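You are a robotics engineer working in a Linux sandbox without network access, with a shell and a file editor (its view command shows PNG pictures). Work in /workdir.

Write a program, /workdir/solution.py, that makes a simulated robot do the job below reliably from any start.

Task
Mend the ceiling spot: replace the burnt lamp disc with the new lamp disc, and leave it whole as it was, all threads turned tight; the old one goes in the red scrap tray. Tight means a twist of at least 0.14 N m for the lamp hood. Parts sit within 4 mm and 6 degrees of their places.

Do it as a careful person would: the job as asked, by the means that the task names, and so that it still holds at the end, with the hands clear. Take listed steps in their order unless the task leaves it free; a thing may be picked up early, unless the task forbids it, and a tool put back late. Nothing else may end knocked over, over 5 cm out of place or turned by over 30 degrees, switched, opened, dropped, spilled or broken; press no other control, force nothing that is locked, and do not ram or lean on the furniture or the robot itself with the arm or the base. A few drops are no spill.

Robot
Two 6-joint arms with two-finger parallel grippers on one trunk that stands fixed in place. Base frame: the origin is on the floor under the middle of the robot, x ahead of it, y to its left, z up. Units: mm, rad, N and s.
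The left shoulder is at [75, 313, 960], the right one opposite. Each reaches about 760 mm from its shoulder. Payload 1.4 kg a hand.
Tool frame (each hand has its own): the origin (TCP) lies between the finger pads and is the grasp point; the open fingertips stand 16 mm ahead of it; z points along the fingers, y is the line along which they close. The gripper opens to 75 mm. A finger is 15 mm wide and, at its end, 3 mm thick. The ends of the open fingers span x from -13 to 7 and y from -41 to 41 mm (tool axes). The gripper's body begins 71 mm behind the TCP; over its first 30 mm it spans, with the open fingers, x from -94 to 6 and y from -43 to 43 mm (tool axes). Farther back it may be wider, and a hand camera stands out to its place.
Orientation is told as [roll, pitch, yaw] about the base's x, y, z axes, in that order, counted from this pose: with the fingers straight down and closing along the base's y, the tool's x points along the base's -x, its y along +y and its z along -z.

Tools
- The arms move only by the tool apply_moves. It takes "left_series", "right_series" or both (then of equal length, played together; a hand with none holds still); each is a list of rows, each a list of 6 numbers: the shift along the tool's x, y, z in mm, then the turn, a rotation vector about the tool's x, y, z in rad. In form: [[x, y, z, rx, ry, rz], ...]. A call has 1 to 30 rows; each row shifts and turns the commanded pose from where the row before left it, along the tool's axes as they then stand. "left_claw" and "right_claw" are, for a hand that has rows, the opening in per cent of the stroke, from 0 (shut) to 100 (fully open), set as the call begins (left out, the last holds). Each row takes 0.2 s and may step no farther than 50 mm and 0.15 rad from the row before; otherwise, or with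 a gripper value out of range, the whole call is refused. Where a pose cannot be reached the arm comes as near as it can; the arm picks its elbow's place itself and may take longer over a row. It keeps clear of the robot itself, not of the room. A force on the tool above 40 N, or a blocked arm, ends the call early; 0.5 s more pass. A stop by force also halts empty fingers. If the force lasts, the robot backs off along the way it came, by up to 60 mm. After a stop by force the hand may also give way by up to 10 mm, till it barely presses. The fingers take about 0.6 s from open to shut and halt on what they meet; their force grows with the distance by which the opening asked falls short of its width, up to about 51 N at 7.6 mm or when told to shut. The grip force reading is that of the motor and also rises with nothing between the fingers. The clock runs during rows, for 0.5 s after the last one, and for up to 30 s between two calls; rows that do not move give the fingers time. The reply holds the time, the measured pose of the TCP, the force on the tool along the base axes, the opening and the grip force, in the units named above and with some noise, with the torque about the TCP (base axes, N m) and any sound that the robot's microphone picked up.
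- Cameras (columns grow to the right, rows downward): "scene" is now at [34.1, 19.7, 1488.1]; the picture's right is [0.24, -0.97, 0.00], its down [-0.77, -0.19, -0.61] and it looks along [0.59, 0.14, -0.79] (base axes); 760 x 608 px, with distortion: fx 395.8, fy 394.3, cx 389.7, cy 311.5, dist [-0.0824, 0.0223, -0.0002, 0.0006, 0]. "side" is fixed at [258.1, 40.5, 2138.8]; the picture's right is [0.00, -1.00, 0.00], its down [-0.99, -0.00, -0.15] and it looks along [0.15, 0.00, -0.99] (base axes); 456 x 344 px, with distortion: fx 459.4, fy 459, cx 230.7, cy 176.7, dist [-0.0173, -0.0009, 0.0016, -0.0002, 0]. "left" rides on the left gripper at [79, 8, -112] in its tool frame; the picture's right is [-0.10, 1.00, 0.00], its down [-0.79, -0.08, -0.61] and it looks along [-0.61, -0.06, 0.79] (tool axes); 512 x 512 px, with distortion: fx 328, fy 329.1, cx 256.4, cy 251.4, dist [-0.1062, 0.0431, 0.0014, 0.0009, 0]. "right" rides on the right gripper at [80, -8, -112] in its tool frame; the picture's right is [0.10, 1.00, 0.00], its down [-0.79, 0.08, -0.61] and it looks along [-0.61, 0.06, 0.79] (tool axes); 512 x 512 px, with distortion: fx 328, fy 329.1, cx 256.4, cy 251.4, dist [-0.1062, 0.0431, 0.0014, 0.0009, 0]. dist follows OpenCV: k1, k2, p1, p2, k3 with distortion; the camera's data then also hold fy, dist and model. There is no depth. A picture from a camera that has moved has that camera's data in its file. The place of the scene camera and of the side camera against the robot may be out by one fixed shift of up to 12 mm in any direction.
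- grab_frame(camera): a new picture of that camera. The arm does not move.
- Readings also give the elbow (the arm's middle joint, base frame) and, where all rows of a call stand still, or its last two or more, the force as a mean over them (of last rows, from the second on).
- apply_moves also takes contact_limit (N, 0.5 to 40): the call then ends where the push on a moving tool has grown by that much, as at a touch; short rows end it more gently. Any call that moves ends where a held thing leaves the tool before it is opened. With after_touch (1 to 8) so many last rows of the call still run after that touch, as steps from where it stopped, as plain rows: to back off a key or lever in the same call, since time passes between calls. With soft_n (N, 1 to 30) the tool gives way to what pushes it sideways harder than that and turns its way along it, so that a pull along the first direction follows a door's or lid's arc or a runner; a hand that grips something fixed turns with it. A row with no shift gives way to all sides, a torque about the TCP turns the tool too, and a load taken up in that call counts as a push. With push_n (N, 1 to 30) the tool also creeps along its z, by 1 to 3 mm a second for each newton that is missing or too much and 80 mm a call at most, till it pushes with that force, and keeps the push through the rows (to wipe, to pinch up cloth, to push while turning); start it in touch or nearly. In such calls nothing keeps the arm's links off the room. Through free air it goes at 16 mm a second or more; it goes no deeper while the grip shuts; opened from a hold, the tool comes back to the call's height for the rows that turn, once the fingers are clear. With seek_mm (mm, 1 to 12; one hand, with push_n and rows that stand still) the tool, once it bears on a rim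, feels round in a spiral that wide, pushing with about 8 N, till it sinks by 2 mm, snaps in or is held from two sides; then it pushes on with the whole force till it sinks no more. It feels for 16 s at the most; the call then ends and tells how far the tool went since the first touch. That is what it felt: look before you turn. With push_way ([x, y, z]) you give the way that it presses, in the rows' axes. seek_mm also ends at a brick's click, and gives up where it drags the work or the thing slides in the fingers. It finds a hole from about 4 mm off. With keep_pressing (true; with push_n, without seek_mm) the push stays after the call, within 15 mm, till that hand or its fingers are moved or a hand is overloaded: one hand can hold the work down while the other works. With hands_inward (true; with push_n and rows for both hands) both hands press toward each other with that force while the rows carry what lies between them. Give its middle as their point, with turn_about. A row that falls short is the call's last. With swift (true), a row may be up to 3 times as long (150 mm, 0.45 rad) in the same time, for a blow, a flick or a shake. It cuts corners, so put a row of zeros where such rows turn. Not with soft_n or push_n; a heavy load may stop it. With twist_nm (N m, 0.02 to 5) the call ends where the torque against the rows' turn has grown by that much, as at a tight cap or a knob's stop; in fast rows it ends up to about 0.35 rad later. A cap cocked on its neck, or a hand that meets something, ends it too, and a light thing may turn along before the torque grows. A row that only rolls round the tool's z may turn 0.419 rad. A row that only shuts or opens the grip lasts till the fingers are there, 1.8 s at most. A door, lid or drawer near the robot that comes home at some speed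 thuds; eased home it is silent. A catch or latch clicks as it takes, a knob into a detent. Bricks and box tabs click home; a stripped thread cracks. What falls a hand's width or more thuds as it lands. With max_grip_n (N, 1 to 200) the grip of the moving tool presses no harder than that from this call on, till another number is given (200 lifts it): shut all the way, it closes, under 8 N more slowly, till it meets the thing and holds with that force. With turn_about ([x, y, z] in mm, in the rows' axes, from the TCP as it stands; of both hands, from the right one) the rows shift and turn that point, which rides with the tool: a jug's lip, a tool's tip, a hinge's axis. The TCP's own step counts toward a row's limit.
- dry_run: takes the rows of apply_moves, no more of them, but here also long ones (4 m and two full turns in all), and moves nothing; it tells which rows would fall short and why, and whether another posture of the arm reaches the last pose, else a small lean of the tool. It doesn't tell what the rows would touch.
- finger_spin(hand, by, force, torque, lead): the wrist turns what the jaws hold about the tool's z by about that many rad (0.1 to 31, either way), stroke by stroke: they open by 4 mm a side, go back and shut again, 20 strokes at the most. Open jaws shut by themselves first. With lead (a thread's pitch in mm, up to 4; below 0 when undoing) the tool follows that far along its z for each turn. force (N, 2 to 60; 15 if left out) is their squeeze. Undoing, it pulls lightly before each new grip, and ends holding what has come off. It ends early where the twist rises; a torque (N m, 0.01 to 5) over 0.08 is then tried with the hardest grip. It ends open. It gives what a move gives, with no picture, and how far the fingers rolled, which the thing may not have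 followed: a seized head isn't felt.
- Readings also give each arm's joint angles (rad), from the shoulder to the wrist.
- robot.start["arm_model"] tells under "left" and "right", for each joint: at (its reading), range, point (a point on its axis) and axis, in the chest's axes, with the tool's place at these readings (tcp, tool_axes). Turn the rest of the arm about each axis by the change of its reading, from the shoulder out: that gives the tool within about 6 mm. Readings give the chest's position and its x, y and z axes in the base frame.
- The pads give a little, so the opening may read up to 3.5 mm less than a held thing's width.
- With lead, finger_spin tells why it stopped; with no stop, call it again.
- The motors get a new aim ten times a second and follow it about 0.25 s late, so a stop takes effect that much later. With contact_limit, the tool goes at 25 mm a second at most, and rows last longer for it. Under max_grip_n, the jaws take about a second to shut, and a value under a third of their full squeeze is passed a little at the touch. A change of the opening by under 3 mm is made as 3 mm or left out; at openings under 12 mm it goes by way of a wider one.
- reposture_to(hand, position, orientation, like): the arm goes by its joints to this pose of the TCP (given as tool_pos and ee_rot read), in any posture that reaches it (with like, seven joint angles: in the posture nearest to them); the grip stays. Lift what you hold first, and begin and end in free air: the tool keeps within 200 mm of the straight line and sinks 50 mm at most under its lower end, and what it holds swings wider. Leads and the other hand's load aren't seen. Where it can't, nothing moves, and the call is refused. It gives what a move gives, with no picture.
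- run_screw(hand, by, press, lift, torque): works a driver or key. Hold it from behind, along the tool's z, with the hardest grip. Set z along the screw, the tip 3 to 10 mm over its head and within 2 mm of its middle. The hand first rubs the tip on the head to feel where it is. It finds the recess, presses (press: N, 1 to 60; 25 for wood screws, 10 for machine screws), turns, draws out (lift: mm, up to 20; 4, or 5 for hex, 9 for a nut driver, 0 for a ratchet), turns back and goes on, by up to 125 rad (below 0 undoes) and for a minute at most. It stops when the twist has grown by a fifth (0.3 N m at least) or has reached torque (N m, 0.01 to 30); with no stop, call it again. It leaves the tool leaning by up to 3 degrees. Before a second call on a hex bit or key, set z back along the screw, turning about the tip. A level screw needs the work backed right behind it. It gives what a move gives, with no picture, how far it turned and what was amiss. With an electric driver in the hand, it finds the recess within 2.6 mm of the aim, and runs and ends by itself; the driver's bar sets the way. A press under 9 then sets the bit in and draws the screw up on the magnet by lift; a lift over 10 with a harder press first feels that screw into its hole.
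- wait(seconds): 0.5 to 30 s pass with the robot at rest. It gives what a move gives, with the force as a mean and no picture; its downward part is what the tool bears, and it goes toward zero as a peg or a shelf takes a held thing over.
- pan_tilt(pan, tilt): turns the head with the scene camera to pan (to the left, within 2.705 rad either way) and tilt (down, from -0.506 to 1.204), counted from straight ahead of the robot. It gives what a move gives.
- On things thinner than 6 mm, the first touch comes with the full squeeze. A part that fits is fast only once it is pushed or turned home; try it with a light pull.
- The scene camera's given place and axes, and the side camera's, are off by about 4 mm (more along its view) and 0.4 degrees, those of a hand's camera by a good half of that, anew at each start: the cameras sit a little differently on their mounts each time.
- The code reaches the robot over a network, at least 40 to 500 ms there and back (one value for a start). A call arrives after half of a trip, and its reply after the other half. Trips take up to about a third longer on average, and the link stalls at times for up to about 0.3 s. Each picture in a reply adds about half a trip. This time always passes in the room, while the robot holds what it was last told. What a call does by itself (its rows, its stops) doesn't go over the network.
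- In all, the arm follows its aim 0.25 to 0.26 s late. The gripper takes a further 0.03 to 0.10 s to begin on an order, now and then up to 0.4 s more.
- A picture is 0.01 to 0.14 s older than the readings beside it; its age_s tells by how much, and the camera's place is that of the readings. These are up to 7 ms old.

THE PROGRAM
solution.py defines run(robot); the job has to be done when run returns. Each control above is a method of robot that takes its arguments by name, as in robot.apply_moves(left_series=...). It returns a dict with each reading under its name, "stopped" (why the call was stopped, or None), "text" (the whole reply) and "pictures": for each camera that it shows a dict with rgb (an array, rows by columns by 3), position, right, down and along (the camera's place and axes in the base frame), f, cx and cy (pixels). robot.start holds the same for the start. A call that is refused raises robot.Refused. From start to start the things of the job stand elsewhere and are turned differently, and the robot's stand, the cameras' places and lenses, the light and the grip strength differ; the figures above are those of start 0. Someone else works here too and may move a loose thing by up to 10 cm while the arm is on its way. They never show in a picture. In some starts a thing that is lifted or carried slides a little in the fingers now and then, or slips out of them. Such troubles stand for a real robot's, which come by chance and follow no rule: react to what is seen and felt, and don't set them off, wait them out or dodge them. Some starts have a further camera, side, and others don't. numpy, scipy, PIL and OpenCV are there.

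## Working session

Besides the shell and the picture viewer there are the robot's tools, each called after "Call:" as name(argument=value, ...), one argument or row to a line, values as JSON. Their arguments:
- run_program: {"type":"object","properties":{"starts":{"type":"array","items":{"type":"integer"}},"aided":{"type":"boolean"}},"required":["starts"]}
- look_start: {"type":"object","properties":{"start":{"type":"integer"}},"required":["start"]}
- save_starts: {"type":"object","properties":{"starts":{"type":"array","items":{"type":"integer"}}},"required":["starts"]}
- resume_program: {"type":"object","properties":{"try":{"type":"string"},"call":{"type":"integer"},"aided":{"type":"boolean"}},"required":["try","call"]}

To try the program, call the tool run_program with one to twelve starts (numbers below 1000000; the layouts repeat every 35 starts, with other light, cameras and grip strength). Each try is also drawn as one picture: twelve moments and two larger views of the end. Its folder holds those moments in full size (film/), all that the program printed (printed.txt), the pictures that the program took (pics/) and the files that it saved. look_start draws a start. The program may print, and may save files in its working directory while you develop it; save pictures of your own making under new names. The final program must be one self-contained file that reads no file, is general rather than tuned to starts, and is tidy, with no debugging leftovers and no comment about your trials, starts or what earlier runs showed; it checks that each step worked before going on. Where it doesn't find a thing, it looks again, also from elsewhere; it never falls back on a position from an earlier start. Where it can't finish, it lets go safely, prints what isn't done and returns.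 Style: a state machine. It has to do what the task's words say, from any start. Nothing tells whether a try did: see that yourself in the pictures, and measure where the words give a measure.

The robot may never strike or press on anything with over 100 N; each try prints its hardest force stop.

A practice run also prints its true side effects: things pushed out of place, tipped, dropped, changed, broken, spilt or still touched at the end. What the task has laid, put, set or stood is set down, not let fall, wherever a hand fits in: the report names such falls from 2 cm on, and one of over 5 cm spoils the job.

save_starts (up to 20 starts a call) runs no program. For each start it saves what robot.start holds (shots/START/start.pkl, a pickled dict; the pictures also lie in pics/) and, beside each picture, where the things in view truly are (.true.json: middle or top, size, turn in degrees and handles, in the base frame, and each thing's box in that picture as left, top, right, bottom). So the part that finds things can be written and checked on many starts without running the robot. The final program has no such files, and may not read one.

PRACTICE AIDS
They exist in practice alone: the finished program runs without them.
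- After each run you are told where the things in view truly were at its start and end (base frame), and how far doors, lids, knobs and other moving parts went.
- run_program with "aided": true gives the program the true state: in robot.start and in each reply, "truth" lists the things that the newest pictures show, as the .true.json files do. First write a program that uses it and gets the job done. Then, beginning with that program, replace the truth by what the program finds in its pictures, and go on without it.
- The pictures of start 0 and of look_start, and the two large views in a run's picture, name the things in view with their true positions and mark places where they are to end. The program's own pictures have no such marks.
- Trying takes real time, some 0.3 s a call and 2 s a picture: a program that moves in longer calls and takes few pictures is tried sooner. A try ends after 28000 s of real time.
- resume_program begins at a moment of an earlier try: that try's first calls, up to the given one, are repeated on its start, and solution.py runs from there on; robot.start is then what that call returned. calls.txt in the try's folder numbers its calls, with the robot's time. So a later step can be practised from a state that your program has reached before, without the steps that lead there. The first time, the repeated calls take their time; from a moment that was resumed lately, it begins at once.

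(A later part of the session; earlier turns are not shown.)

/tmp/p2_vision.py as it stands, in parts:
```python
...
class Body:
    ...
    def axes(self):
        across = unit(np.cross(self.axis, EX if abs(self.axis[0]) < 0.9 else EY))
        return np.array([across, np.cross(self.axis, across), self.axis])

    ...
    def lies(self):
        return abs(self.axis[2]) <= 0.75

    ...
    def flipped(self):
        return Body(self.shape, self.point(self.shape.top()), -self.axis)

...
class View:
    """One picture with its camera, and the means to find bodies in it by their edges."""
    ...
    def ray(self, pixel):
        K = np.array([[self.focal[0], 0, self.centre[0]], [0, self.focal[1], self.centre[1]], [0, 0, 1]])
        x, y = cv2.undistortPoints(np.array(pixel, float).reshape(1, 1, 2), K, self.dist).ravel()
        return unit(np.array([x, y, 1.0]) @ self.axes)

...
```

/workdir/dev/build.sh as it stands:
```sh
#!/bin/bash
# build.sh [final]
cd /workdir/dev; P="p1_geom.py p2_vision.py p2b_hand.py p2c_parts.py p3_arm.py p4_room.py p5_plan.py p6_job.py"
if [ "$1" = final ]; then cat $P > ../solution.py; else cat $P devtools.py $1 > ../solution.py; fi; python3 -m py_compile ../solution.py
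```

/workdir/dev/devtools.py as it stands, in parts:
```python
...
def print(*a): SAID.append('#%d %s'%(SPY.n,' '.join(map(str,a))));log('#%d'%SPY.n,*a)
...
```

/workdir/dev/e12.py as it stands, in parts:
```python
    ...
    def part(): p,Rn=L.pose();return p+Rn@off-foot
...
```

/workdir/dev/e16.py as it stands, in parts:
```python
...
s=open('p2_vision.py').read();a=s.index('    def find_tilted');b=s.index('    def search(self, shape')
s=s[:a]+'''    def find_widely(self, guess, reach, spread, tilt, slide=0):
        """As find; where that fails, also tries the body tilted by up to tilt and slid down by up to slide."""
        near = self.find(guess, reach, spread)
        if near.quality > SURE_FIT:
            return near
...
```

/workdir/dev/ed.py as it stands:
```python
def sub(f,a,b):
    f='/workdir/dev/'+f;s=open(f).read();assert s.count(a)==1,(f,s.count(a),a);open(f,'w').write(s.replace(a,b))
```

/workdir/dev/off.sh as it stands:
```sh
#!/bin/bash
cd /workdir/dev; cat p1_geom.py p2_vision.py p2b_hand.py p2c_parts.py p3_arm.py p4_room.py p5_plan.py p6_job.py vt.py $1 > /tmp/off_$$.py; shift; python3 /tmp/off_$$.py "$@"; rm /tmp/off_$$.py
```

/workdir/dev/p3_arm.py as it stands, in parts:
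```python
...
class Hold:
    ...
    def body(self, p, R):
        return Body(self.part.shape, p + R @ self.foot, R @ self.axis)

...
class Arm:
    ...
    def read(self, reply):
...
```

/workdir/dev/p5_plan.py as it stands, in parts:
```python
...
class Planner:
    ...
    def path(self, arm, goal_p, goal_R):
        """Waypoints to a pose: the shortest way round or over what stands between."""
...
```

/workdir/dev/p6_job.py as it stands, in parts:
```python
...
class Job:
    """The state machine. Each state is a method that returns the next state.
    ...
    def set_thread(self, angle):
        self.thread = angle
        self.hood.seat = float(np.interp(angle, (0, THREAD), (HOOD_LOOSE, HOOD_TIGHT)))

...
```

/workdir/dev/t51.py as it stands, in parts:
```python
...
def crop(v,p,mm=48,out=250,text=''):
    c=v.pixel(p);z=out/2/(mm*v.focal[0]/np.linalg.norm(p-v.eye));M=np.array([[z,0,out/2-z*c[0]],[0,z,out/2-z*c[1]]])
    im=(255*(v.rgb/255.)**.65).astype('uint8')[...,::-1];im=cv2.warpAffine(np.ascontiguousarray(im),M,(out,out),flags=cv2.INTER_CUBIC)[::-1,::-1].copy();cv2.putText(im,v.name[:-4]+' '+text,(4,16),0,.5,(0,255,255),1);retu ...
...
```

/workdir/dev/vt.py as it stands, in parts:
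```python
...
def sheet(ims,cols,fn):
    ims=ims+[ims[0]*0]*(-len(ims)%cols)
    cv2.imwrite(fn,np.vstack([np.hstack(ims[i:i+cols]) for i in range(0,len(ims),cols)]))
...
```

Call:
run_program(
  starts=[104,105,106,107,108,109,110,111,112,113,114,115],
)

```text
start 104: the program ran to its end; ended at 582 s after 324 calls; force stops 0; side effects: none; picture: runs/049_start104/film.png
truly, at the start (base frame, mm): spot lamp base middle [324.0, 152.0, 769.0], turned -42.0 degrees; new lamp disc middle [463.0, -46.0, 749.0], turned -82.0 degrees; louvre middle [324.0, 152.0, 841.0], turned -42.0 degrees; lamp hood middle [324.0, 152.0, 817.0], turned -42.0 degrees; red scrap tray top [544.0, -148.0, 744.0], turned -45.0 degrees; leaflet middle [574.0, 242.0, 873.0], turned -35.0 degrees; scrap tray middle [544.0, -148.0, 751.0], turned -45.0 degrees; press top middle [163.0, 530.0, 750.0], turned -45.0 degrees
truly, at the end (base frame, mm): spot lamp base middle [325.0, 150.0, 769.0], turned -47.0 degrees; new lamp disc middle [326.0, 150.0, 801.0], turned -39.0 degrees; louvre middle [326.0, 150.0, 841.0], turned -47.0 degrees; lamp hood middle [325.0, 150.0, 817.0], turned 56.0 degrees; burnt lamp disc middle [548.0, -149.0, 753.0], turned -73.0 degrees; red scrap tray top [544.0, -148.0, 744.0], turned -45.0 degrees; press top middle [163.0, 530.0, 750.0], turned -45.0 degrees; pump body middle [-13.0, 550.0, 769.0], turned -45.0 degrees; leaflet middle [574.0, 242.0, 873.0], turned -35.0 degrees; scrap tray middle [544.0, -148.0, 751.0], turned -45.0 degrees; leaflet middle [183.0, 749.0, 873.0], turned -45.0 degrees
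Done: the new disc is in, the hood is tight and the burnt disc lies in the tray.

start 105: the program ran to its end; ended at 990 s after 480 calls; force stops 0; side effects: none; picture: runs/049_start105/film.png
truly, at the start (base frame, mm): spot lamp base middle [477.0, 114.0, 769.0], turned 31.0 degrees; new lamp disc middle [326.0, 23.0, 749.0], turned 172.0 degrees; frosted lens middle [477.0, 114.0, 830.0], turned 31.0 degrees; louvre middle [477.0, 114.0, 841.0], turned 31.0 degrees; lamp hood middle [477.0, 114.0, 817.0], turned 31.0 degrees; red scrap tray top [544.0, -148.0, 744.0], turned -45.0 degrees; scrap tray middle [544.0, -148.0, 751.0], turned -45.0 degrees; leaflet middle [586.0, 344.0, 873.0], turned -52.0 degrees
truly, at the end (base frame, mm): spot lamp base middle [481.0, 113.0, 769.0], turned 32.0 degrees; new lamp disc middle [481.0, 113.0, 801.0], turned -156.0 degrees; frosted lens middle [482.0, 113.0, 830.0], turned -1.0 degrees; louvre middle [482.0, 113.0, 841.0], turned -2.0 degrees; lamp hood middle [481.0, 113.0, 817.0], turned 107.0 degrees; burnt lamp disc middle [547.0, -149.0, 753.0], turned 18.0 degrees; red scrap tray top [545.0, -149.0, 744.0], turned -45.0 degrees; press top middle [163.0, 530.0, 750.0], turned -45.0 degrees; leaflet middle [586.0, 344.0, 873.0], turned -52.0 degrees; pump body middle [-13.0, 550.0, 769.0], turned -45.0 degrees; leaflet middle [183.0, 749.0, 873.0], turned -45.0 degrees; scrap tray middle [545.0, -149.0, 751.0], turned -45.0 degrees
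Trouble in take_off: the reflector with lens with louvre is not in the fingers as it should be
Trouble in put_on: the reflector with lens with louvre is not in the fingers as it should be
Trouble in put_on: the lens with louvre does not go on
Done: the new disc is in, the hood is tight and the burnt disc lies in the tray.

start 106: the program ran to its end; ended at 554 s after 305 calls; force stops 0; side effects: none; picture: runs/049_start106/film.png
truly, at the start (base frame, mm): spot lamp base middle [350.0, 112.0, 769.0], turned -92.0 degrees; new lamp disc middle [260.0, 262.0, 749.0], turned -88.0 degrees; frosted lens middle [350.0, 112.0, 830.0], turned -92.0 degrees; louvre middle [350.0, 112.0, 841.0], turned -92.0 degrees; lamp hood middle [350.0, 112.0, 817.0], turned -92.0 degrees; red scrap tray top [474.0, -7.0, 744.0], turned -45.0 degrees; leaflet middle [468.0, 379.0, 873.0], turned -27.0 degrees; scrap tray middle [474.0, -7.0, 751.0], turned -45.0 degrees
truly, at the end (base frame, mm): spot lamp base middle [350.0, 111.0, 769.0], turned -93.0 degrees; new lamp disc middle [350.0, 110.0, 801.0], turned -57.0 degrees; frosted lens middle [351.0, 110.0, 830.0], turned -94.0 degrees; louvre middle [351.0, 110.0, 841.0], turned -95.0 degrees; lamp hood middle [350.0, 111.0, 817.0], turned 19.0 degrees; burnt lamp disc middle [479.0, -10.0, 753.0], turned -59.0 degrees; red scrap tray top [474.0, -7.0, 744.0], turned -45.0 degrees; leaflet middle [468.0, 379.0, 873.0], turned -27.0 degrees; spout middle [28.0, 521.0, 754.0], turned -5.0 degrees; riser pipe middle [39.0, 612.0, 770.0], turned -45.0 degrees; vent cap middle [-57.0, 566.0, 748.0], turned -45.0 degrees; scrap tray middle [474.0, -7.0, 751.0], turned -45.0 degrees
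Done: the new disc is in, the hood is tight and the burnt disc lies in the tray.

start 107: the program crashed; ended at 691 s after 315 calls; force stops 0; side effects: none; picture: runs/049_start107/film.png
truly, at the start (base frame, mm): spot lamp base middle [437.0, -8.0, 769.0], turned -53.0 degrees; new lamp disc middle [433.0, 181.0, 749.0], turned -98.0 degrees; frosted lens middle [437.0, -8.0, 830.0], turned -53.0 degrees; louvre middle [437.0, -8.0, 841.0], turned -53.0 degrees; lamp hood middle [437.0, -8.0, 817.0], turned -53.0 degrees; red scrap tray top [583.0, 75.0, 744.0], turned 90.0 degrees; spout middle [170.0, 379.0, 754.0], turned -5.0 degrees; scrap tray middle [583.0, 75.0, 751.0], turned 90.0 degrees; riser pipe middle [180.0, 470.0, 770.0], turned -45.0 degrees; press top middle [233.0, 530.0, 750.0], turned -45.0 degrees
truly, at the end (base frame, mm): spot lamp base middle [438.0, -8.0, 769.0], turned -51.0 degrees; new lamp disc middle [438.0, -8.0, 801.0], turned -120.0 degrees; reflector middle [437.0, -8.0, 816.0], turned -53.0 degrees; frosted lens middle [437.0, -7.0, 830.0], turned -54.0 degrees; louvre middle [440.0, -11.0, 846.0], turned -66.0 degrees; lamp hood middle [324.0, 195.0, 776.0], turned 89.0 degrees; burnt lamp disc middle [583.0, 71.0, 753.0], turned -22.0 degrees; red scrap tray top [583.0, 75.0, 744.0], turned 90.0 degrees; scrap tray middle [583.0, 75.0, 751.0], turned 90.0 degrees; leaflet middle [707.0, 277.0, 873.0], turned -37.0 degrees
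Trouble in put_on: the reflector with lens with louvre does not seem to sit well
Trouble in search: not found: louvre
Trouble in take_off: the spot is not where it was
Traceback (most recent call last):
  File "solution.py", line 2042, in run
    Job(robot).run()
    ~~~~~~~~~~~~~~^^
  File "solution.py", line 1279, in run
    state = state() if steps < MOST_STEPS else self.give_up()
            ~~~~~^^
  File "solution.py", line 1367, in search
    self.look_for_missing(at_height(place, self.table))
    ~~~~~~~~~~~~~~~~~~~~~^^^^^^^^^^^^^^^^^^^^^^^^^^^^^^
  File "solution.py", line 1714, in look_for_missing
    while self.spilled and self.find_fallen(views, place):
                           ~~~~~~~~~~~~~~~~^^^^^^^^^^^^^^
  File "solution.py", line 1618, in find_fallen
    guesses = [body] + [body.flipped()] * (body.lies() or len(part.pieces) == 1)
                       ~~~~~~~~~~~~~~~~~^~~~~~~~~~~~~~~~~~~~~~~~~~~~~~~~~~~~~~~~
TypeError: can't multiply sequence by non-int of type 'numpy.bool'

start 108: the program ran to its end; ended at 574 s after 309 calls; force stops 0; side effects: none; picture: runs/049_start108/film.png
truly, at the start (base frame, mm): spot lamp base middle [494.0, 135.0, 769.0], turned -108.0 degrees; new lamp disc middle [263.0, 152.0, 749.0], turned -41.0 degrees; frosted lens middle [494.0, 135.0, 830.0], turned -108.0 degrees; louvre middle [494.0, 135.0, 841.0], turned -108.0 degrees; lamp hood middle [494.0, 135.0, 817.0], turned -108.0 degrees; red scrap tray top [509.0, -113.0, 744.0], turned -45.0 degrees; scrap tray middle [509.0, -113.0, 751.0], turned -45.0 degrees; leaflet middle [568.0, 346.0, 873.0], turned -45.0 degrees
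truly, at the end (base frame, mm): spot lamp base middle [494.0, 136.0, 769.0], turned -110.0 degrees; new lamp disc middle [494.0, 136.0, 801.0], turned 4.0 degrees; frosted lens middle [496.0, 136.0, 830.0], turned -111.0 degrees; louvre middle [496.0, 136.0, 841.0], turned -111.0 degrees; lamp hood middle [494.0, 136.0, 817.0], turned 0.0 degrees; burnt lamp disc middle [510.0, -112.0, 753.0], turned -128.0 degrees; red scrap tray top [509.0, -113.0, 744.0], turned -45.0 degrees; press top middle [127.0, 566.0, 750.0], turned -45.0 degrees; leaflet middle [568.0, 346.0, 873.0], turned -45.0 degrees; scrap tray middle [509.0, -113.0, 751.0], turned -45.0 degrees; pump body middle [-49.0, 586.0, 769.0], turned -45.0 degrees; leaflet middle [147.0, 784.0, 873.0], turned -45.0 degrees
Done: the new disc is in, the hood is tight and the burnt disc lies in the tray.

start 109: the program ran to its end; ended at 624 s after 328 calls; force stops 0; side effects: none; picture: runs/049_start109/film.png
truly, at the start (base frame, mm): spot lamp base middle [450.0, 38.0, 769.0], turned -68.0 degrees; new lamp disc middle [379.0, 173.0, 749.0], turned 132.0 degrees; frosted lens middle [450.0, 38.0, 830.0], turned -68.0 degrees; louvre middle [450.0, 38.0, 841.0], turned -68.0 degrees; lamp hood middle [450.0, 38.0, 817.0], turned -68.0 degrees; red scrap tray top [615.0, -78.0, 744.0], turned -45.0 degrees; riser pipe middle [180.0, 541.0, 770.0], turned -45.0 degrees; spout middle [170.0, 450.0, 754.0], turned -5.0 degrees; press top middle [233.0, 601.0, 750.0], turned -45.0 degrees; pump body middle [58.0, 621.0, 769.0], turned -45.0 degrees; leaflet middle [254.0, 819.0, 873.0], turned -45.0 degrees; leaflet middle [616.0, 371.0, 873.0], turned -34.0 degrees
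truly, at the end (base frame, mm): spot lamp base middle [452.0, 36.0, 769.0], turned -69.0 degrees; new lamp disc middle [453.0, 36.0, 801.0], turned 115.0 degrees; frosted lens middle [454.0, 35.0, 830.0], turned -71.0 degrees; louvre middle [453.0, 36.0, 841.0], turned -70.0 degrees; lamp hood middle [452.0, 36.0, 817.0], turned 46.0 degrees; burnt lamp disc middle [614.0, -81.0, 753.0], turned -73.0 degrees; red scrap tray top [615.0, -78.0, 744.0], turned -45.0 degrees; spout middle [170.0, 450.0, 754.0], turned -5.0 degrees; riser pipe middle [180.0, 541.0, 770.0], turned -45.0 degrees; press top middle [233.0, 601.0, 750.0], turned -45.0 degrees; pump body middle [58.0, 621.0, 769.0], turned -45.0 degrees; leaflet middle [616.0, 371.0, 873.0], turned -34.0 degrees
Done: the new disc is in, the hood is tight and the burnt disc lies in the tray.

start 110: the program ran to its end; ended at 641 s after 343 calls; force stops 0; side effects: none; picture: runs/049_start110/film.png
truly, at the start (base frame, mm): spot lamp base middle [408.0, 230.0, 769.0], turned -86.0 degrees; new lamp disc middle [196.0, 158.0, 749.0], turned -41.0 degrees; frosted lens middle [408.0, 230.0, 830.0], turned -86.0 degrees; louvre middle [408.0, 230.0, 841.0], turned -86.0 degrees; lamp hood middle [408.0, 230.0, 817.0], turned -86.0 degrees; red scrap tray top [509.0, -42.0, 744.0], turned -45.0 degrees; leaflet middle [490.0, 399.0, 873.0], turned -44.0 degrees; scrap tray middle [509.0, -42.0, 751.0], turned -45.0 degrees; riser pipe middle [74.0, 576.0, 770.0], turned -45.0 degrees; press top middle [127.0, 636.0, 750.0], turned -45.0 degrees; vent cap middle [-21.0, 530.0, 748.0], turned -45.0 degrees
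truly, at the end (base frame, mm): spot lamp base middle [408.0, 228.0, 769.0], turned -87.0 degrees; new lamp disc middle [407.0, 228.0, 801.0], turned -84.0 degrees; frosted lens middle [408.0, 229.0, 830.0], turned -88.0 degrees; louvre middle [408.0, 229.0, 841.0], turned -89.0 degrees; lamp hood middle [408.0, 228.0, 817.0], turned 27.0 degrees; burnt lamp disc middle [510.0, -41.0, 753.0], turned -87.0 degrees; red scrap tray top [509.0, -42.0, 744.0], turned -45.0 degrees; leaflet middle [490.0, 399.0, 873.0], turned -44.0 degrees; riser pipe middle [74.0, 576.0, 770.0], turned -45.0 degrees; press top middle [127.0, 636.0, 750.0], turned -45.0 degrees; vent cap middle [-21.0, 530.0, 748.0], turned -45.0 degrees; scrap tray middle [509.0, -42.0, 751.0], turned -45.0 degrees
Trouble in survey: the left arm was stopped: out of reach
Done: the new disc is in, the hood is tight and the burnt disc lies in the tray.

start 111: the program ran to its end; ended at 590 s after 327 calls; force stops 0; side effects: none; picture: runs/049_start111/film.png
truly, at the start (base frame, mm): spot lamp base middle [390.0, 25.0, 769.0], turned -45.0 degrees; new lamp disc middle [338.0, 147.0, 749.0], turned 95.0 degrees; frosted lens middle [390.0, 25.0, 830.0], turned -45.0 degrees; louvre middle [390.0, 25.0, 841.0], turned -45.0 degrees; lamp hood middle [390.0, 25.0, 817.0], turned -45.0 degrees; red scrap tray top [545.0, -78.0, 744.0], turned -45.0 degrees; scrap tray middle [545.0, -78.0, 751.0], turned -45.0 degrees; leaflet middle [535.0, 382.0, 873.0], turned -29.0 degrees
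truly, at the end (base frame, mm): spot lamp base middle [390.0, 26.0, 769.0], turned -46.0 degrees; new lamp disc middle [390.0, 25.0, 801.0], turned 80.0 degrees; frosted lens middle [391.0, 25.0, 830.0], turned -35.0 degrees; louvre middle [391.0, 25.0, 841.0], turned -36.0 degrees; lamp hood middle [390.0, 26.0, 817.0], turned 63.0 degrees; burnt lamp disc middle [545.0, -75.0, 753.0], turned -51.0 degrees; red scrap tray top [545.0, -78.0, 744.0], turned -45.0 degrees; leaflet middle [535.0, 382.0, 873.0], turned -29.0 degrees; press top middle [162.0, 601.0, 750.0], turned -45.0 degrees; pump body middle [-13.0, 621.0, 769.0], turned -45.0 degrees; scrap tray middle [545.0, -78.0, 751.0], turned -45.0 degrees
Done: the new disc is in, the hood is tight and the burnt disc lies in the tray.

start 112: the program ran to its end; ended at 579 s after 329 calls; force stops 0; side effects: none; picture: runs/049_start112/film.png
truly, at the start (base frame, mm): spot lamp base middle [541.0, 109.0, 769.0], turned -36.0 degrees; new lamp disc middle [437.0, 64.0, 749.0], turned 38.0 degrees; louvre middle [541.0, 109.0, 841.0], turned -36.0 degrees; lamp hood middle [541.0, 109.0, 817.0], turned -36.0 degrees; red scrap tray top [651.0, -42.0, 744.0], turned -45.0 degrees; spout middle [205.0, 486.0, 754.0], turned -5.0 degrees; leaflet middle [678.0, 319.0, 873.0], turned -25.0 degrees
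truly, at the end (base frame, mm): spot lamp base middle [539.0, 111.0, 769.0], turned -33.0 degrees; new lamp disc middle [540.0, 111.0, 801.0], turned 46.0 degrees; louvre middle [540.0, 111.0, 841.0], turned -33.0 degrees; lamp hood middle [539.0, 111.0, 817.0], turned 59.0 degrees; burnt lamp disc middle [649.0, -44.0, 753.0], turned -36.0 degrees; red scrap tray top [651.0, -42.0, 744.0], turned -45.0 degrees; spout middle [205.0, 486.0, 754.0], turned -5.0 degrees; riser pipe middle [215.0, 576.0, 770.0], turned -45.0 degrees; press top middle [268.0, 637.0, 750.0], turned -45.0 degrees; pump body middle [93.0, 657.0, 769.0], turned -45.0 degrees
Done: the new disc is in, the hood is tight and the burnt disc lies in the tray.

start 113: the program ran to its end; ended at 535 s after 307 calls; force stops 0; side effects: none; picture: runs/049_start113/film.png
truly, at the start (base frame, mm): spot lamp base middle [431.0, 320.0, 769.0], turned -25.0 degrees; new lamp disc middle [343.0, 143.0, 749.0], turned -46.0 degrees; frosted lens middle [431.0, 320.0, 830.0], turned -25.0 degrees; louvre middle [431.0, 320.0, 841.0], turned -25.0 degrees; lamp hood middle [431.0, 320.0, 817.0], turned -25.0 degrees; red scrap tray top [489.0, 155.0, 744.0], turned -80.0 degrees; leaflet middle [589.0, 423.0, 873.0], turned -47.0 degrees; scrap tray middle [489.0, 155.0, 751.0], turned -80.0 degrees; press top middle [163.0, 672.0, 750.0], turned -45.0 degrees; vent cap middle [14.0, 566.0, 748.0], turned -45.0 degrees
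truly, at the end (base frame, mm): spot lamp base middle [429.0, 319.0, 769.0], turned -25.0 degrees; new lamp disc middle [429.0, 320.0, 801.0], turned -17.0 degrees; frosted lens middle [430.0, 320.0, 830.0], turned -33.0 degrees; louvre middle [430.0, 320.0, 841.0], turned -33.0 degrees; lamp hood middle [429.0, 319.0, 817.0], turned 87.0 degrees; burnt lamp disc middle [493.0, 157.0, 753.0], turned -32.0 degrees; red scrap tray top [489.0, 155.0, 744.0], turned -80.0 degrees; vent cap middle [14.0, 566.0, 748.0], turned -45.0 degrees; press top middle [163.0, 672.0, 750.0], turned -45.0 degrees; leaflet middle [589.0, 423.0, 873.0], turned -47.0 degrees; scrap tray middle [489.0, 155.0, 751.0], turned -80.0 degrees
Done: the new disc is in, the hood is tight and the burnt disc lies in the tray.

start 114: the program ran to its end; ended at 627 s after 306 calls; force stops 0; side effects: none; picture: runs/049_start114/film.png
truly, at the start (base frame, mm): spot lamp base middle [369.0, 193.0, 769.0], turned -8.0 degrees; new lamp disc middle [254.0, 295.0, 749.0], turned 51.0 degrees; frosted lens middle [369.0, 193.0, 830.0], turned -8.0 degrees; louvre middle [369.0, 193.0, 841.0], turned -8.0 degrees; lamp hood middle [369.0, 193.0, 817.0], turned -8.0 degrees; red scrap tray top [509.0, 28.0, 744.0], turned -45.0 degrees; scrap tray middle [509.0, 28.0, 751.0], turned -45.0 degrees; leaflet middle [585.0, 479.0, 873.0], turned -50.0 degrees; spout middle [64.0, 556.0, 754.0], turned -5.0 degrees; riser pipe middle [74.0, 647.0, 770.0], turned -45.0 degrees
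truly, at the end (base frame, mm): spot lamp base middle [370.0, 193.0, 769.0], turned -10.0 degrees; new lamp disc middle [370.0, 193.0, 801.0], turned -27.0 degrees; frosted lens middle [372.0, 193.0, 830.0], turned -10.0 degrees; louvre middle [372.0, 193.0, 841.0], turned -11.0 degrees; lamp hood middle [370.0, 193.0, 817.0], turned 105.0 degrees; burnt lamp disc middle [513.0, 30.0, 753.0], turned 5.0 degrees; red scrap tray top [509.0, 28.0, 744.0], turned -45.0 degrees; spout middle [64.0, 556.0, 754.0], turned -5.0 degrees; leaflet middle [585.0, 479.0, 873.0], turned -50.0 degrees; vent cap middle [-21.0, 601.0, 748.0], turned -45.0 degrees
Done: the new disc is in, the hood is tight and the burnt disc lies in the tray.

start 115: the program ran to its end; ended at 630 s after 317 calls; force stops 0; side effects: none; picture: runs/049_start115/film.png
truly, at the start (base frame, mm): spot lamp base middle [528.0, 109.0, 769.0], turned 5.0 degrees; new lamp disc middle [261.0, 69.0, 749.0], turned -93.0 degrees; louvre middle [528.0, 109.0, 841.0], turned 5.0 degrees; lamp hood middle [528.0, 109.0, 817.0], turned 5.0 degrees; red scrap tray top [509.0, -113.0, 744.0], turned -45.0 degrees; press top middle [127.0, 566.0, 750.0], turned -45.0 degrees; leaflet middle [148.0, 784.0, 873.0], turned -45.0 degrees; leaflet middle [540.0, 368.0, 873.0], turned -49.0 degrees; pump body middle [-48.0, 586.0, 769.0], turned -45.0 degrees; scrap tray middle [509.0, -113.0, 751.0], turned -45.0 degrees
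truly, at the end (base frame, mm): spot lamp base middle [527.0, 111.0, 769.0], turned 5.0 degrees; new lamp disc middle [528.0, 111.0, 801.0], turned -48.0 degrees; louvre middle [529.0, 111.0, 841.0], turned 6.0 degrees; lamp hood middle [527.0, 111.0, 817.0], turned 111.0 degrees; burnt lamp disc middle [514.0, -111.0, 753.0], turned 23.0 degrees; red scrap tray top [509.0, -113.0, 744.0], turned -45.0 degrees; press top middle [127.0, 566.0, 750.0], turned -45.0 degrees; leaflet middle [540.0, 368.0, 873.0], turned -49.0 degrees; scrap tray middle [509.0, -113.0, 751.0], turned -45.0 degrees; pump body middle [-48.0, 586.0, 769.0], turned -45.0 degrees; leaflet middle [148.0, 784.0, 873.0], turned -45.0 degrees
Done: the new disc is in, the hood is tight and the burnt disc lies in the tray.
```

```bash
cd /workdir/dev; python3 - <<'E'
from ed import sub
sub('p6_job.py','''                guesses = [body] + [body.flipped()] * (body.lies() or len(part.pieces) == 1)
''','''                guesses = [body, body.flipped()] if body.lies() or len(part.pieces) == 1 else [body]
''')
E
./build.sh final; ls ../runs/049_start107/pics | grep png | tr '\n' ' ' | cut -c1-2500; sed -n 1,6p ../runs/049_start107/calls.txt | cut -c1-200; cat mont.py
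```

```text
000_left.png 000_right.png 000_scene.png 000_side.png 005_scene.png 008_right.png 010_right.png 013_right.png 015_right.png 018_right.png 020_right.png 023_right.png 025_right.png 028_right.png 032_scene.png 035_right.png 037_right.png 040_right.png 042_right.png 053_right.png 061_right.png 069_right.png 077_right.png 085_right.png 093_right.png 100_right.png 111_scene.png 113_right.png 115_right.png 117_right.png 120_right.png 122_right.png 125_right.png 133_scene.png 135_right.png 137_right.png 139_right.png 143_right.png 145_right.png 147_right.png 150_right.png 158_scene.png 160_left.png 162_left.png 165_left.png 167_left.png 169_left.png 171_left.png 173_left.png 176_left.png 178_left.png 180_left.png 182_left.png 184_left.png 186_left.png 189_left.png 192_left.png 198_left.png 202_scene.png 205_left.png 207_left.png 209_left.png 211_left.png 215_left.png 217_left.png 219_left.png 221_left.png 223_left.png 226_left.png 229_scene.png 231_right.png 233_right.png 235_right.png 237_right.png 240_right.png 243_right.png 245_right.png 247_right.png 249_right.png 252_right.png 258_scene.png 260_right.png 263_scene.png 265_left.png 267_left.png 270_right.png 274_left.png 277_right.png 280_left.png 284_right.png 287_left.png 290_right.png 293_left.png 296_left.png 298_left.png 300_left.png 302_left.png 304_left.png 306_left.png 308_left.png 310_left.png 314_left.png 324_scene.png 326_right.png 329_scene.png 331_left.png 336_scene.png 338_right.png 341_scene.png 343_left.png 345_left.png 348_right.png 350_right.png 354_left.png 356_left.png 
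1 2.5 s apply_moves
2 4.8 s apply_moves
3 6.3 s pan_tilt
4 6.5 s grab_frame
5 12.2 s apply_moves
6 12.4 s grab_frame
import sys,glob
from PIL import Image,ImageDraw
# usage: mont.py out cols scale files...
out,cols,sc=sys.argv[1],int(sys.argv[2]),float(sys.argv[3]);fs=sys.argv[4:]
ims=[Image.open(f).convert('RGB') for f in fs]
ims=[im.resize((int(im.width*sc),int(im.height*sc)),Image.LANCZOS) for im in ims]
w=max(i.width for i in ims);h=max(i.height for i in ims)
M=Image.new('RGB',(w*cols,h*((len(ims)+cols-1)//cols)))
for k,(im,f) in enumerate(zip(ims,fs)):
    ImageDraw.Draw(im).text((3,3),f.split('/')[-1],fill=(0,255,0));M.paste(im,(k%cols*w,k//cols*h))
M.save(out)
```

View /workdir/runs/049_start107/film.png

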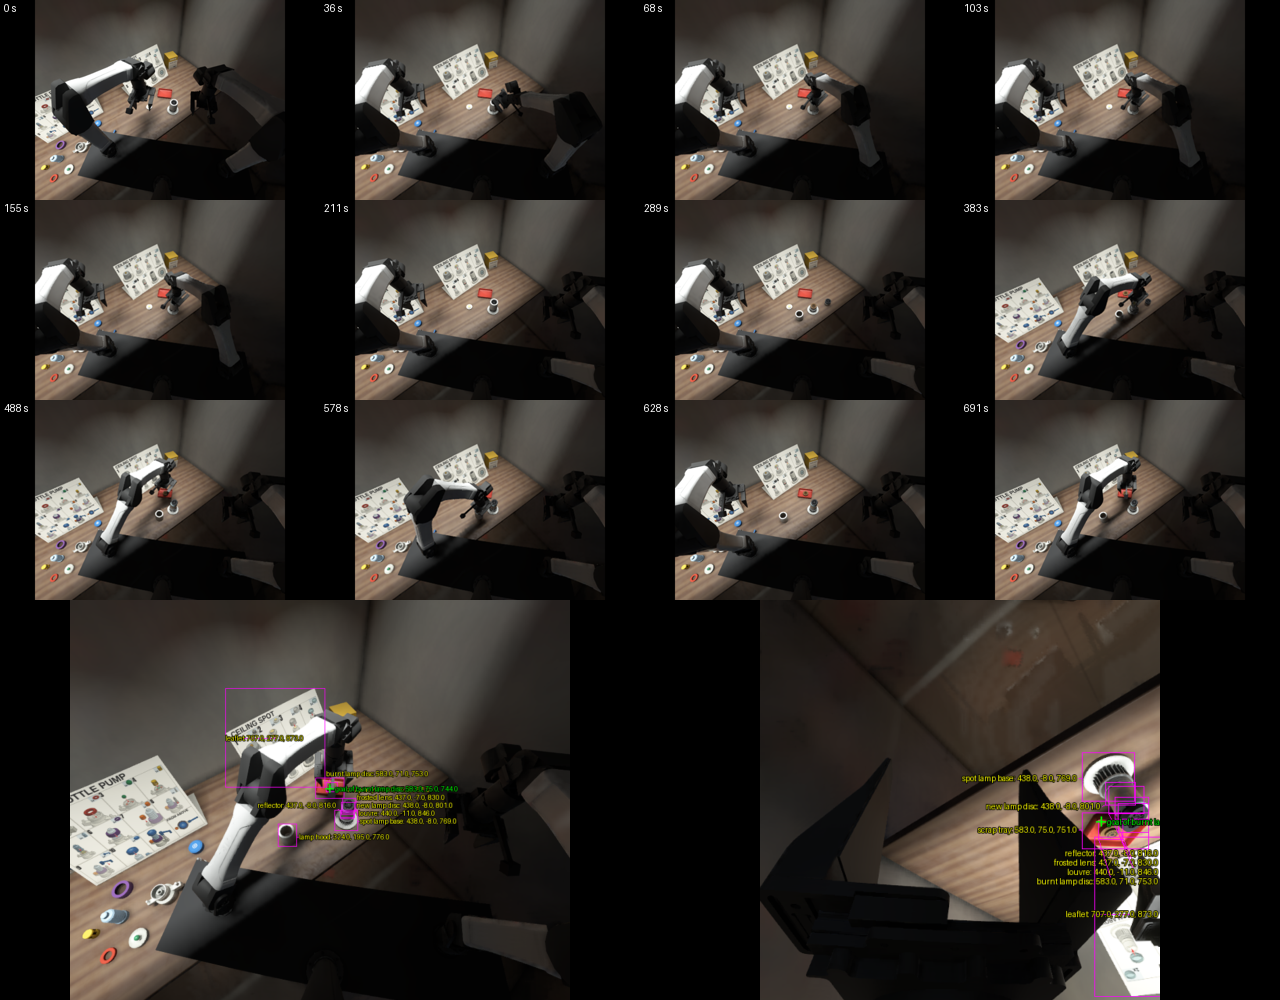

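```bash
cd /workdir/dev; cat > t63.py <<'E'
import json,os
exec(open('t51.py').read())
def loadp(fn):
    d=json.load(open(fn[:-4]+'.json'));d['rgb']=cv2.imread(fn)[...,::-1].copy();v=View(d);v.name=os.path.basename(fn);return v
if sys.argv[1]=='63':
    run,a,b=sys.argv[2],int(sys.argv[3]),int(sys.argv[4]);p=np.array(eval(sys.argv[5]),float);ims=[]
    for fn in sorted(glob.glob('/workdir/runs/%s/pics/*.png'%run)):
        if a<=int(os.path.basename(fn)[:3])<=b and 'scene' not in fn:
            v=loadp(fn)
            if len(sys.argv)>6:
                c=np.array([256,330.]);p=v.eye+v.ray(c)*160
            ims.append(crop(v,p,85,300))
    sheet(ims,5,'/tmp/s.png')
E
./off.sh t63.py 63 049_start107 235 266 "(437,-8,835)"
```

```text
(no output)
```

View /tmp/s.png

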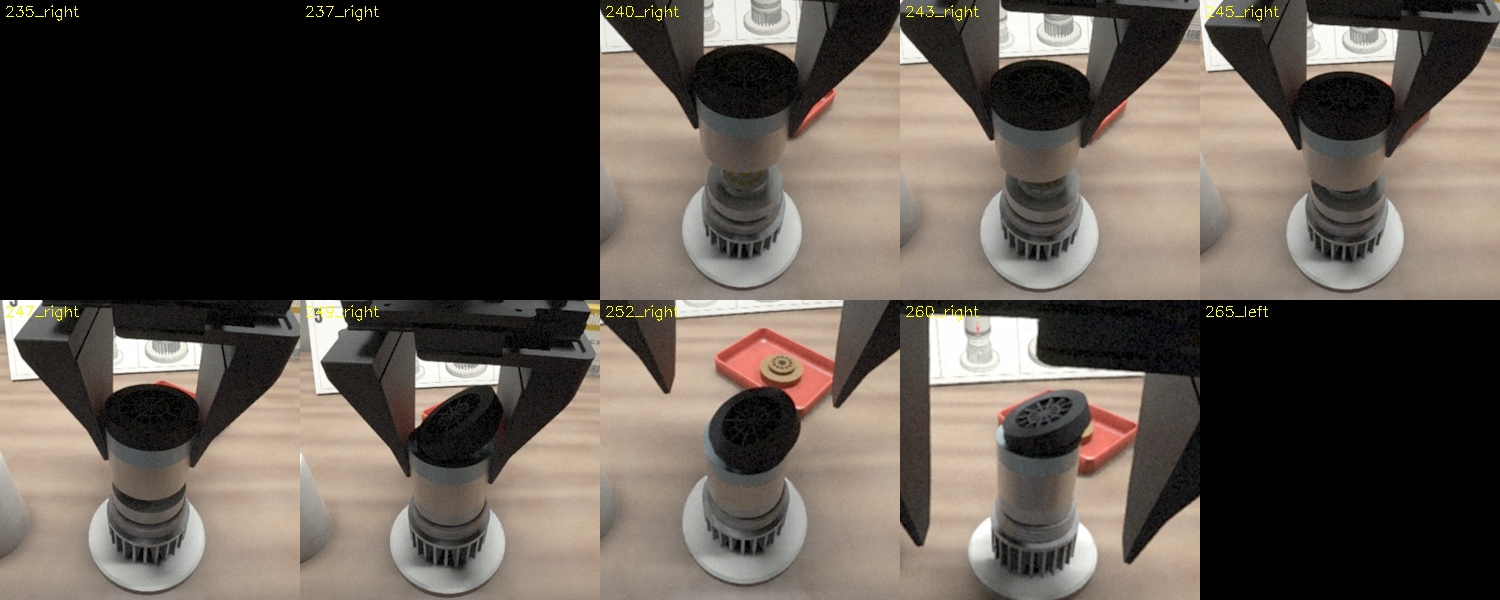

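```bash
cd /workdir/dev; python3 - <<'E'
import glob,os
d='/workdir/runs/049_start107/'
g=[l.split() for l in open(d+'calls.txt') if 'grab_frame' in l];p=sorted(os.path.basename(f) for f in glob.glob(d+'pics/*.png') if '/000' not in f)
print(len(g),len(p),[(a[0],a[1],b[:-4]) for a,b in zip(g,p) if 229<=int(b[:3])<=265 or int(b[:3])>=324])
E
cat > t64.py <<'E'
exec(open('t63.py').read())
for n in (237,240,243,245,247,249,252):
    v=loadp('/workdir/runs/049_start107/pics/%d_right.png'%n);print(n,v.eye,v.axes[0],v.axes[2])
E
./off.sh t64.py 64; cat x_probe.py
```

```text
111 111 [('195', '403.6', '229_scene'), ('197', '409.2', '231_right'), ('199', '412.6', '233_right'), ('201', '415.0', '235_right'), ('203', '417.2', '237_right'), ('206', '423.9', '240_right'), ('208', '426.0', '243_right'), ('210', '428.4', '245_right'), ('212', '430.7', '247_right'), ('214', '433.2', '249_right'), ('217', '439.7', '252_right'), ('222', '448.6', '258_scene'), ('224', '454.0', '260_right'), ('227', '461.0', '263_scene'), ('229', '464.6', '265_left'), ('284', '600.3', '324_scene'), ('286', '605.7', '326_right'), ('289', '612.6', '329_scene'), ('291', '619.0', '331_left'), ('296', '628.0', '336_scene'), ('298', '633.3', '338_right'), ('301', '640.3', '341_scene'), ('303', '647.2', '343_left'), ('305', '651.5', '345_left'), ('308', '665.0', '348_right'), ('310', '669.3', '350_right'), ('313', '686.0', '354_left'), ('315', '691.0', '356_left')]
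237 [ 414.2 -173.2  850.8] [-0.49  0.87  0.02] [ 0.7   0.41 -0.59]
240 [358.2 -81.4 950.1] [-0.71  0.71  0.01] [ 0.57  0.58 -0.59]
243 [355.  -78.7 941. ] [-0.7   0.71  0.01] [ 0.57  0.57 -0.59]
245 [356.6 -80.8 935. ] [-0.69  0.72  0.01] [ 0.57  0.57 -0.59]
247 [357.6 -83.1 927.6] [-0.69  0.72  0.01] [ 0.58  0.56 -0.59]
249 [357.1 -83.7 915.7] [-0.69  0.72  0.01] [ 0.58  0.56 -0.59]
252 [358.6 -83.9 977.4] [-0.69  0.73  0.02] [ 0.57  0.56 -0.6 ]

def plate_gap(balls,p,R):
    X,radius=p+balls[:,:3]@R.T,balls[:,3];m=np.c_[X[:,0],np.abs(X[:,1]),X[:,2]]
    return (np.linalg.norm((m-PLATE_CORNER).clip(0),axis=1)+6-radius).min()
def run(robot):
    rng=np.random.default_rng(1);arms=[Arm(robot,s) for s in SHOULDER];out=[]
    while len(out)<420:
        arm=arms[int(rng.random()<.2)];low=len(out)%3>0
        pt=np.array([rng.uniform(175,260),rng.uniform(-50,480),743. if low else rng.uniform(780,900)])
        if not low:pt[0]-=40
        lean,turn=rng.uniform(-.55,.6),rng.uniform(-1.6,1.6);p,R=grip_pose(pt,arm.bearing(pt)+turn,lean)
        g=plate_gap(hand_balls(OPEN),p,R)
        if arm.margin(p,R)<0 or not -6<g<35:continue
        a=(p+np.array([70,0,70]),R);rows=[];q,Q=arm.read_p,arm.read_R
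        for n,N in ((at_height(a[0],max(a[0][2],960)),R),a,(p+np.array([50,0,15]),R),(p,R)):
            rows.append(np.r_[Q.T@(n-q),rotvec(Q.T@N)].tolist());q,Q=n,N
        try:t=robot.dry_run(**{arm.side+'_series':rows})['text']
        except robot.Refused as e:t='REFUSED %s'%e
        out.append((arm.side,p,R,lean,turn,g,t))
    pickle.dump(out,open('probe.pkl','wb'));_print(out[0][-1])
```

```bash
cd /workdir/dev; cp ../solution.py /tmp/keep_final.py; cat > ../solution.py <<'E'
def run(robot):
    r=robot.start
    print(r['text'][:900])
    r=robot.wait(seconds=0.5);print({k:v for k,v in r.items() if k.startswith('right') and 'joint' not in k})
    r=robot.grab_frame(camera='right')
    print([(t['name'],t.get('centre'),t.get('yaw'),t.get('tilt')) for t in r['truth'] if t['name'] in('louvre','frosted lens','reflector','new lamp disc')])
E
```

```text
(no output)
```

Call:
resume_program(
  try="049_start107",
  call=211,
  aided=true,
)

```text
start 107: the program ran to its end; ended at 432 s after 2 calls; force stops 0; side effects: spot reflector is still touched; spot lens is still touched; spot lens does not stay where it was left; spot reflector does not stay where it was left; spot louvre does not stay where it was left; picture: runs/050_start107/film.png
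truly, at the start (base frame, mm): spot lamp base middle [437.0, -8.0, 769.0], turned -53.0 degrees; new lamp disc middle [433.0, 181.0, 749.0], turned -98.0 degrees; frosted lens middle [437.0, -8.0, 830.0], turned -53.0 degrees; louvre middle [437.0, -8.0, 841.0], turned -53.0 degrees; lamp hood middle [437.0, -8.0, 817.0], turned -53.0 degrees; red scrap tray top [583.0, 75.0, 744.0], turned 90.0 degrees; spout middle [170.0, 379.0, 754.0], turned -5.0 degrees; scrap tray middle [583.0, 75.0, 751.0], turned 90.0 degrees; riser pipe middle [180.0, 470.0, 770.0], turned -45.0 degrees; press top middle [233.0, 530.0, 750.0], turned -45.0 degrees
truly, at the end (base frame, mm): spot lamp base middle [438.0, -8.0, 769.0], turned -51.0 degrees; new lamp disc middle [438.0, -8.0, 801.0], turned -120.0 degrees; reflector middle [438.0, -7.0, 827.0], turned -53.0 degrees; frosted lens middle [438.0, -7.0, 842.0], turned -54.0 degrees; louvre middle [438.0, -7.0, 852.0], turned -53.0 degrees; lamp hood middle [354.0, 85.0, 776.0], turned 74.0 degrees; burnt lamp disc middle [583.0, 71.0, 753.0], turned -22.0 degrees; red scrap tray top [583.0, 75.0, 744.0], turned 90.0 degrees; scrap tray middle [583.0, 75.0, 751.0], turned 90.0 degrees; riser pipe middle [180.0, 470.0, 770.0], turned -45.0 degrees; spout middle [170.0, 379.0, 754.0], turned -5.0 degrees; press top middle [233.0, 530.0, 750.0], turned -45.0 degrees; pump body middle [57.0, 551.0, 769.0], turned -45.0 degrees; leaflet middle [707.0, 277.0, 873.0], turned -37.0 degrees; leaflet middle [253.0, 749.0, 873.0], turned -45.0 degrees
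clock: 430.4
left_tool_pos: [248.2, 392.1, 1000.6]
left_ee_rot: [0.026, -0.086, 0.45]
left_ft_force: [-0.2, 0.0, -0.8]
left_ft_torque: [0.03, 0.03, 0.02]
left_finger_gap: 74.9
left_grasp_force: 0.0
left_joint angles: [-0.436, -0.147, 0.0, 1.868, 1.333, 1.597, 0.014]
left_elbow: [43.0, 292.1, 1221.1]
right_tool_pos: [435.7, -8.0, 841.8]
right_ee_rot: [0.044, -0.277, 0.656]
right_ft_force: [0.2, 0.7, 0.9]
right_ft_torque: [0.0, 0.01, 0.01]
right_finger_gap: 46.1
right_grasp_force: 50.1
right_joint angles: [0.646, 0.791, 0.0, 1.265, 0.81, 1.525, -0.01]
right_elbow: [226.1, -175.1, 1146.1]
right joints allow a turn about the tool's z of: [2.094, -2.094]
chest position: [0.0, 0.1, 960.0]
chest axes: [[1.0, 0.0, 0.0], [0.0, 1.0, 0.0], [0.0, 0.0, 1.0]]
head pan, tilt: [0.148, 1.002]
{'right_tool_pos': [435.8, -8.1, 841.6], 'right_ee_rot': [0.044, -0.277, 0.656], 'right_ft_force': [0.0, 0.2, 0.9], 'right_mean force': [-0.1, 0.25, 0.68], 'right_ft_torque': [-0.01, 0.03, -0.01], 'right_finger_gap': 46.1, 'right_grasp_force': 49.8, 'right_elbow': [226.1, -175.1, 1146.1]}
[('new lamp disc', [438.0, -8.0, 801.0], -120.0, 0), ('reflector', [438.0, -7.0, 827.0], -53.0, 0), ('frosted lens', [438.0, -7.0, 842.0], -54.0, 0), ('louvre', [438.0, -7.0, 852.0], -53.0, 0)]
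```

Call:
resume_program(
  try="049_start107",
  call=213,
  aided=true,
)

```text
start 107: the program ran to its end; ended at 435 s after 2 calls; force stops 0; side effects: spot reflector is still touched; spot lens is still touched; spot louvre is still touched; picture: runs/051_start107/film.png
truly, at the start (base frame, mm): spot lamp base middle [437.0, -8.0, 769.0], turned -53.0 degrees; new lamp disc middle [433.0, 181.0, 749.0], turned -98.0 degrees; frosted lens middle [437.0, -8.0, 830.0], turned -53.0 degrees; louvre middle [437.0, -8.0, 841.0], turned -53.0 degrees; lamp hood middle [437.0, -8.0, 817.0], turned -53.0 degrees; red scrap tray top [583.0, 75.0, 744.0], turned 90.0 degrees; spout middle [170.0, 379.0, 754.0], turned -5.0 degrees; scrap tray middle [583.0, 75.0, 751.0], turned 90.0 degrees; riser pipe middle [180.0, 470.0, 770.0], turned -45.0 degrees; press top middle [233.0, 530.0, 750.0], turned -45.0 degrees
truly, at the end (base frame, mm): spot lamp base middle [438.0, -8.0, 769.0], turned -51.0 degrees; new lamp disc middle [438.0, -8.0, 801.0], turned -120.0 degrees; reflector middle [437.0, -8.0, 816.0], turned -53.0 degrees; frosted lens middle [437.0, -8.0, 831.0], turned -54.0 degrees; louvre middle [441.0, -11.0, 849.0], turned -68.0 degrees; lamp hood middle [354.0, 85.0, 776.0], turned 74.0 degrees; burnt lamp disc middle [583.0, 71.0, 753.0], turned -22.0 degrees; scrap tray middle [583.0, 75.0, 751.0], turned 90.0 degrees; riser pipe middle [180.0, 470.0, 770.0], turned -45.0 degrees; spout middle [170.0, 379.0, 754.0], turned -5.0 degrees; press top middle [233.0, 530.0, 750.0], turned -45.0 degrees; pump body middle [57.0, 551.0, 769.0], turned -45.0 degrees; leaflet middle [707.0, 277.0, 873.0], turned -37.0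 degrees; leaflet middle [253.0, 749.0, 873.0], turned -45.0 degrees
clock: 432.9
left_tool_pos: [248.2, 392.2, 1000.6]
left_ee_rot: [0.026, -0.086, 0.45]
left_ft_force: [-0.2, 0.0, -0.7]
left_ft_torque: [0.03, 0.03, 0.02]
left_finger_gap: 74.9
left_grasp_force: 0.0
left_joint angles: [-0.436, -0.147, 0.0, 1.868, 1.333, 1.597, 0.014]
left_elbow: [43.0, 292.1, 1221.1]
right_tool_pos: [435.1, -8.7, 830.0]
right_ee_rot: [0.044, -0.277, 0.656]
right_ft_force: [-0.3, 0.6, 4.4]
right_ft_torque: [0.05, 0.0, 0.02]
right_finger_gap: 46.1
right_grasp_force: 50.1
right_joint angles: [0.646, 0.801, 0.0, 1.295, 0.77, 1.525, -0.01]
right_elbow: [227.1, -174.1, 1144.1]
right joints allow a turn about the tool's z of: [2.094, -2.094]
chest position: [-0.1, 0.1, 960.0]
chest axes: [[1.0, 0.0, 0.0001], [0.0, 1.0, 0.0], [-0.0001, 0.0, 1.0]]
head pan, tilt: [0.148, 1.002]
{'right_tool_pos': [435.1, -8.6, 830.0], 'right_ee_rot': [0.044, -0.277, 0.656], 'right_ft_force': [-0.6, 0.1, 5.1], 'right_mean force': [-0.7, 0.13, 4.82], 'right_ft_torque': [0.06, 0.03, 0.01], 'right_finger_gap': 46.1, 'right_grasp_force': 49.8, 'right_elbow': [227.1, -174.1, 1144.1]}
[('new lamp disc', [438.0, -8.0, 801.0], -120.0, 0), ('reflector', [437.0, -8.0, 816.0], -53.0, 0), ('frosted lens', [437.0, -8.0, 831.0], -54.0, 0), ('louvre', [441.0, -11.0, 849.0], -68.0, 34)]
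```

```bash
cd /workdir/dev; cat > x_state.py <<'E'


def _state(self):
    self.mounted=[self.new,*self.optics];self.scrapped=True;self.set_thread(0);self.unsure=True
    _jrun(self)
_jrun=Job.run;Job.run=_state
MOST_TROUBLES=4
E
./build.sh x_state.py
```

```text
(no output)
```

Call:
resume_program(
  try="049_start107",
  call=217,
  aided=true,
)

```text
start 107: the program ran to its end; ended at 750 s after 141 calls; force stops 0; side effects: none; picture: runs/052_start107/film.png
truly, at the start (base frame, mm): spot lamp base middle [437.0, -8.0, 769.0], turned -53.0 degrees; new lamp disc middle [433.0, 181.0, 749.0], turned -98.0 degrees; frosted lens middle [437.0, -8.0, 830.0], turned -53.0 degrees; louvre middle [437.0, -8.0, 841.0], turned -53.0 degrees; lamp hood middle [437.0, -8.0, 817.0], turned -53.0 degrees; red scrap tray top [583.0, 75.0, 744.0], turned 90.0 degrees; spout middle [170.0, 379.0, 754.0], turned -5.0 degrees; scrap tray middle [583.0, 75.0, 751.0], turned 90.0 degrees; riser pipe middle [180.0, 470.0, 770.0], turned -45.0 degrees; press top middle [233.0, 530.0, 750.0], turned -45.0 degrees
truly, at the end (base frame, mm): spot lamp base middle [438.0, -8.0, 769.0], turned -51.0 degrees; new lamp disc middle [439.0, -8.0, 801.0], turned -120.0 degrees; reflector middle [439.0, -8.0, 816.0], turned -54.0 degrees; frosted lens middle [422.0, 291.0, 748.0], turned -41.0 degrees; louvre middle [426.0, 290.0, 764.0], turned -60.0 degrees; lamp hood middle [354.0, 85.0, 776.0], turned 74.0 degrees; burnt lamp disc middle [583.0, 71.0, 753.0], turned -22.0 degrees; red scrap tray top [583.0, 75.0, 744.0], turned 90.0 degrees; riser pipe middle [180.0, 470.0, 770.0], turned -45.0 degrees; spout middle [170.0, 379.0, 754.0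], turned -5.0 degrees; press top middle [233.0, 530.0, 750.0], turned -45.0 degrees; pump body middle [57.0, 551.0, 769.0], turned -45.0 degrees; leaflet middle [253.0, 749.0, 873.0], turned -45.0 degrees
#60 put_on: the lens with louvre is not where it was
#137 search: not found: louvre
#141 Not done: the lens is not in place; the louvre is not in place; the hood is not in place; the hood is not
#141 end clock 750 pics 56 cpu 49
```

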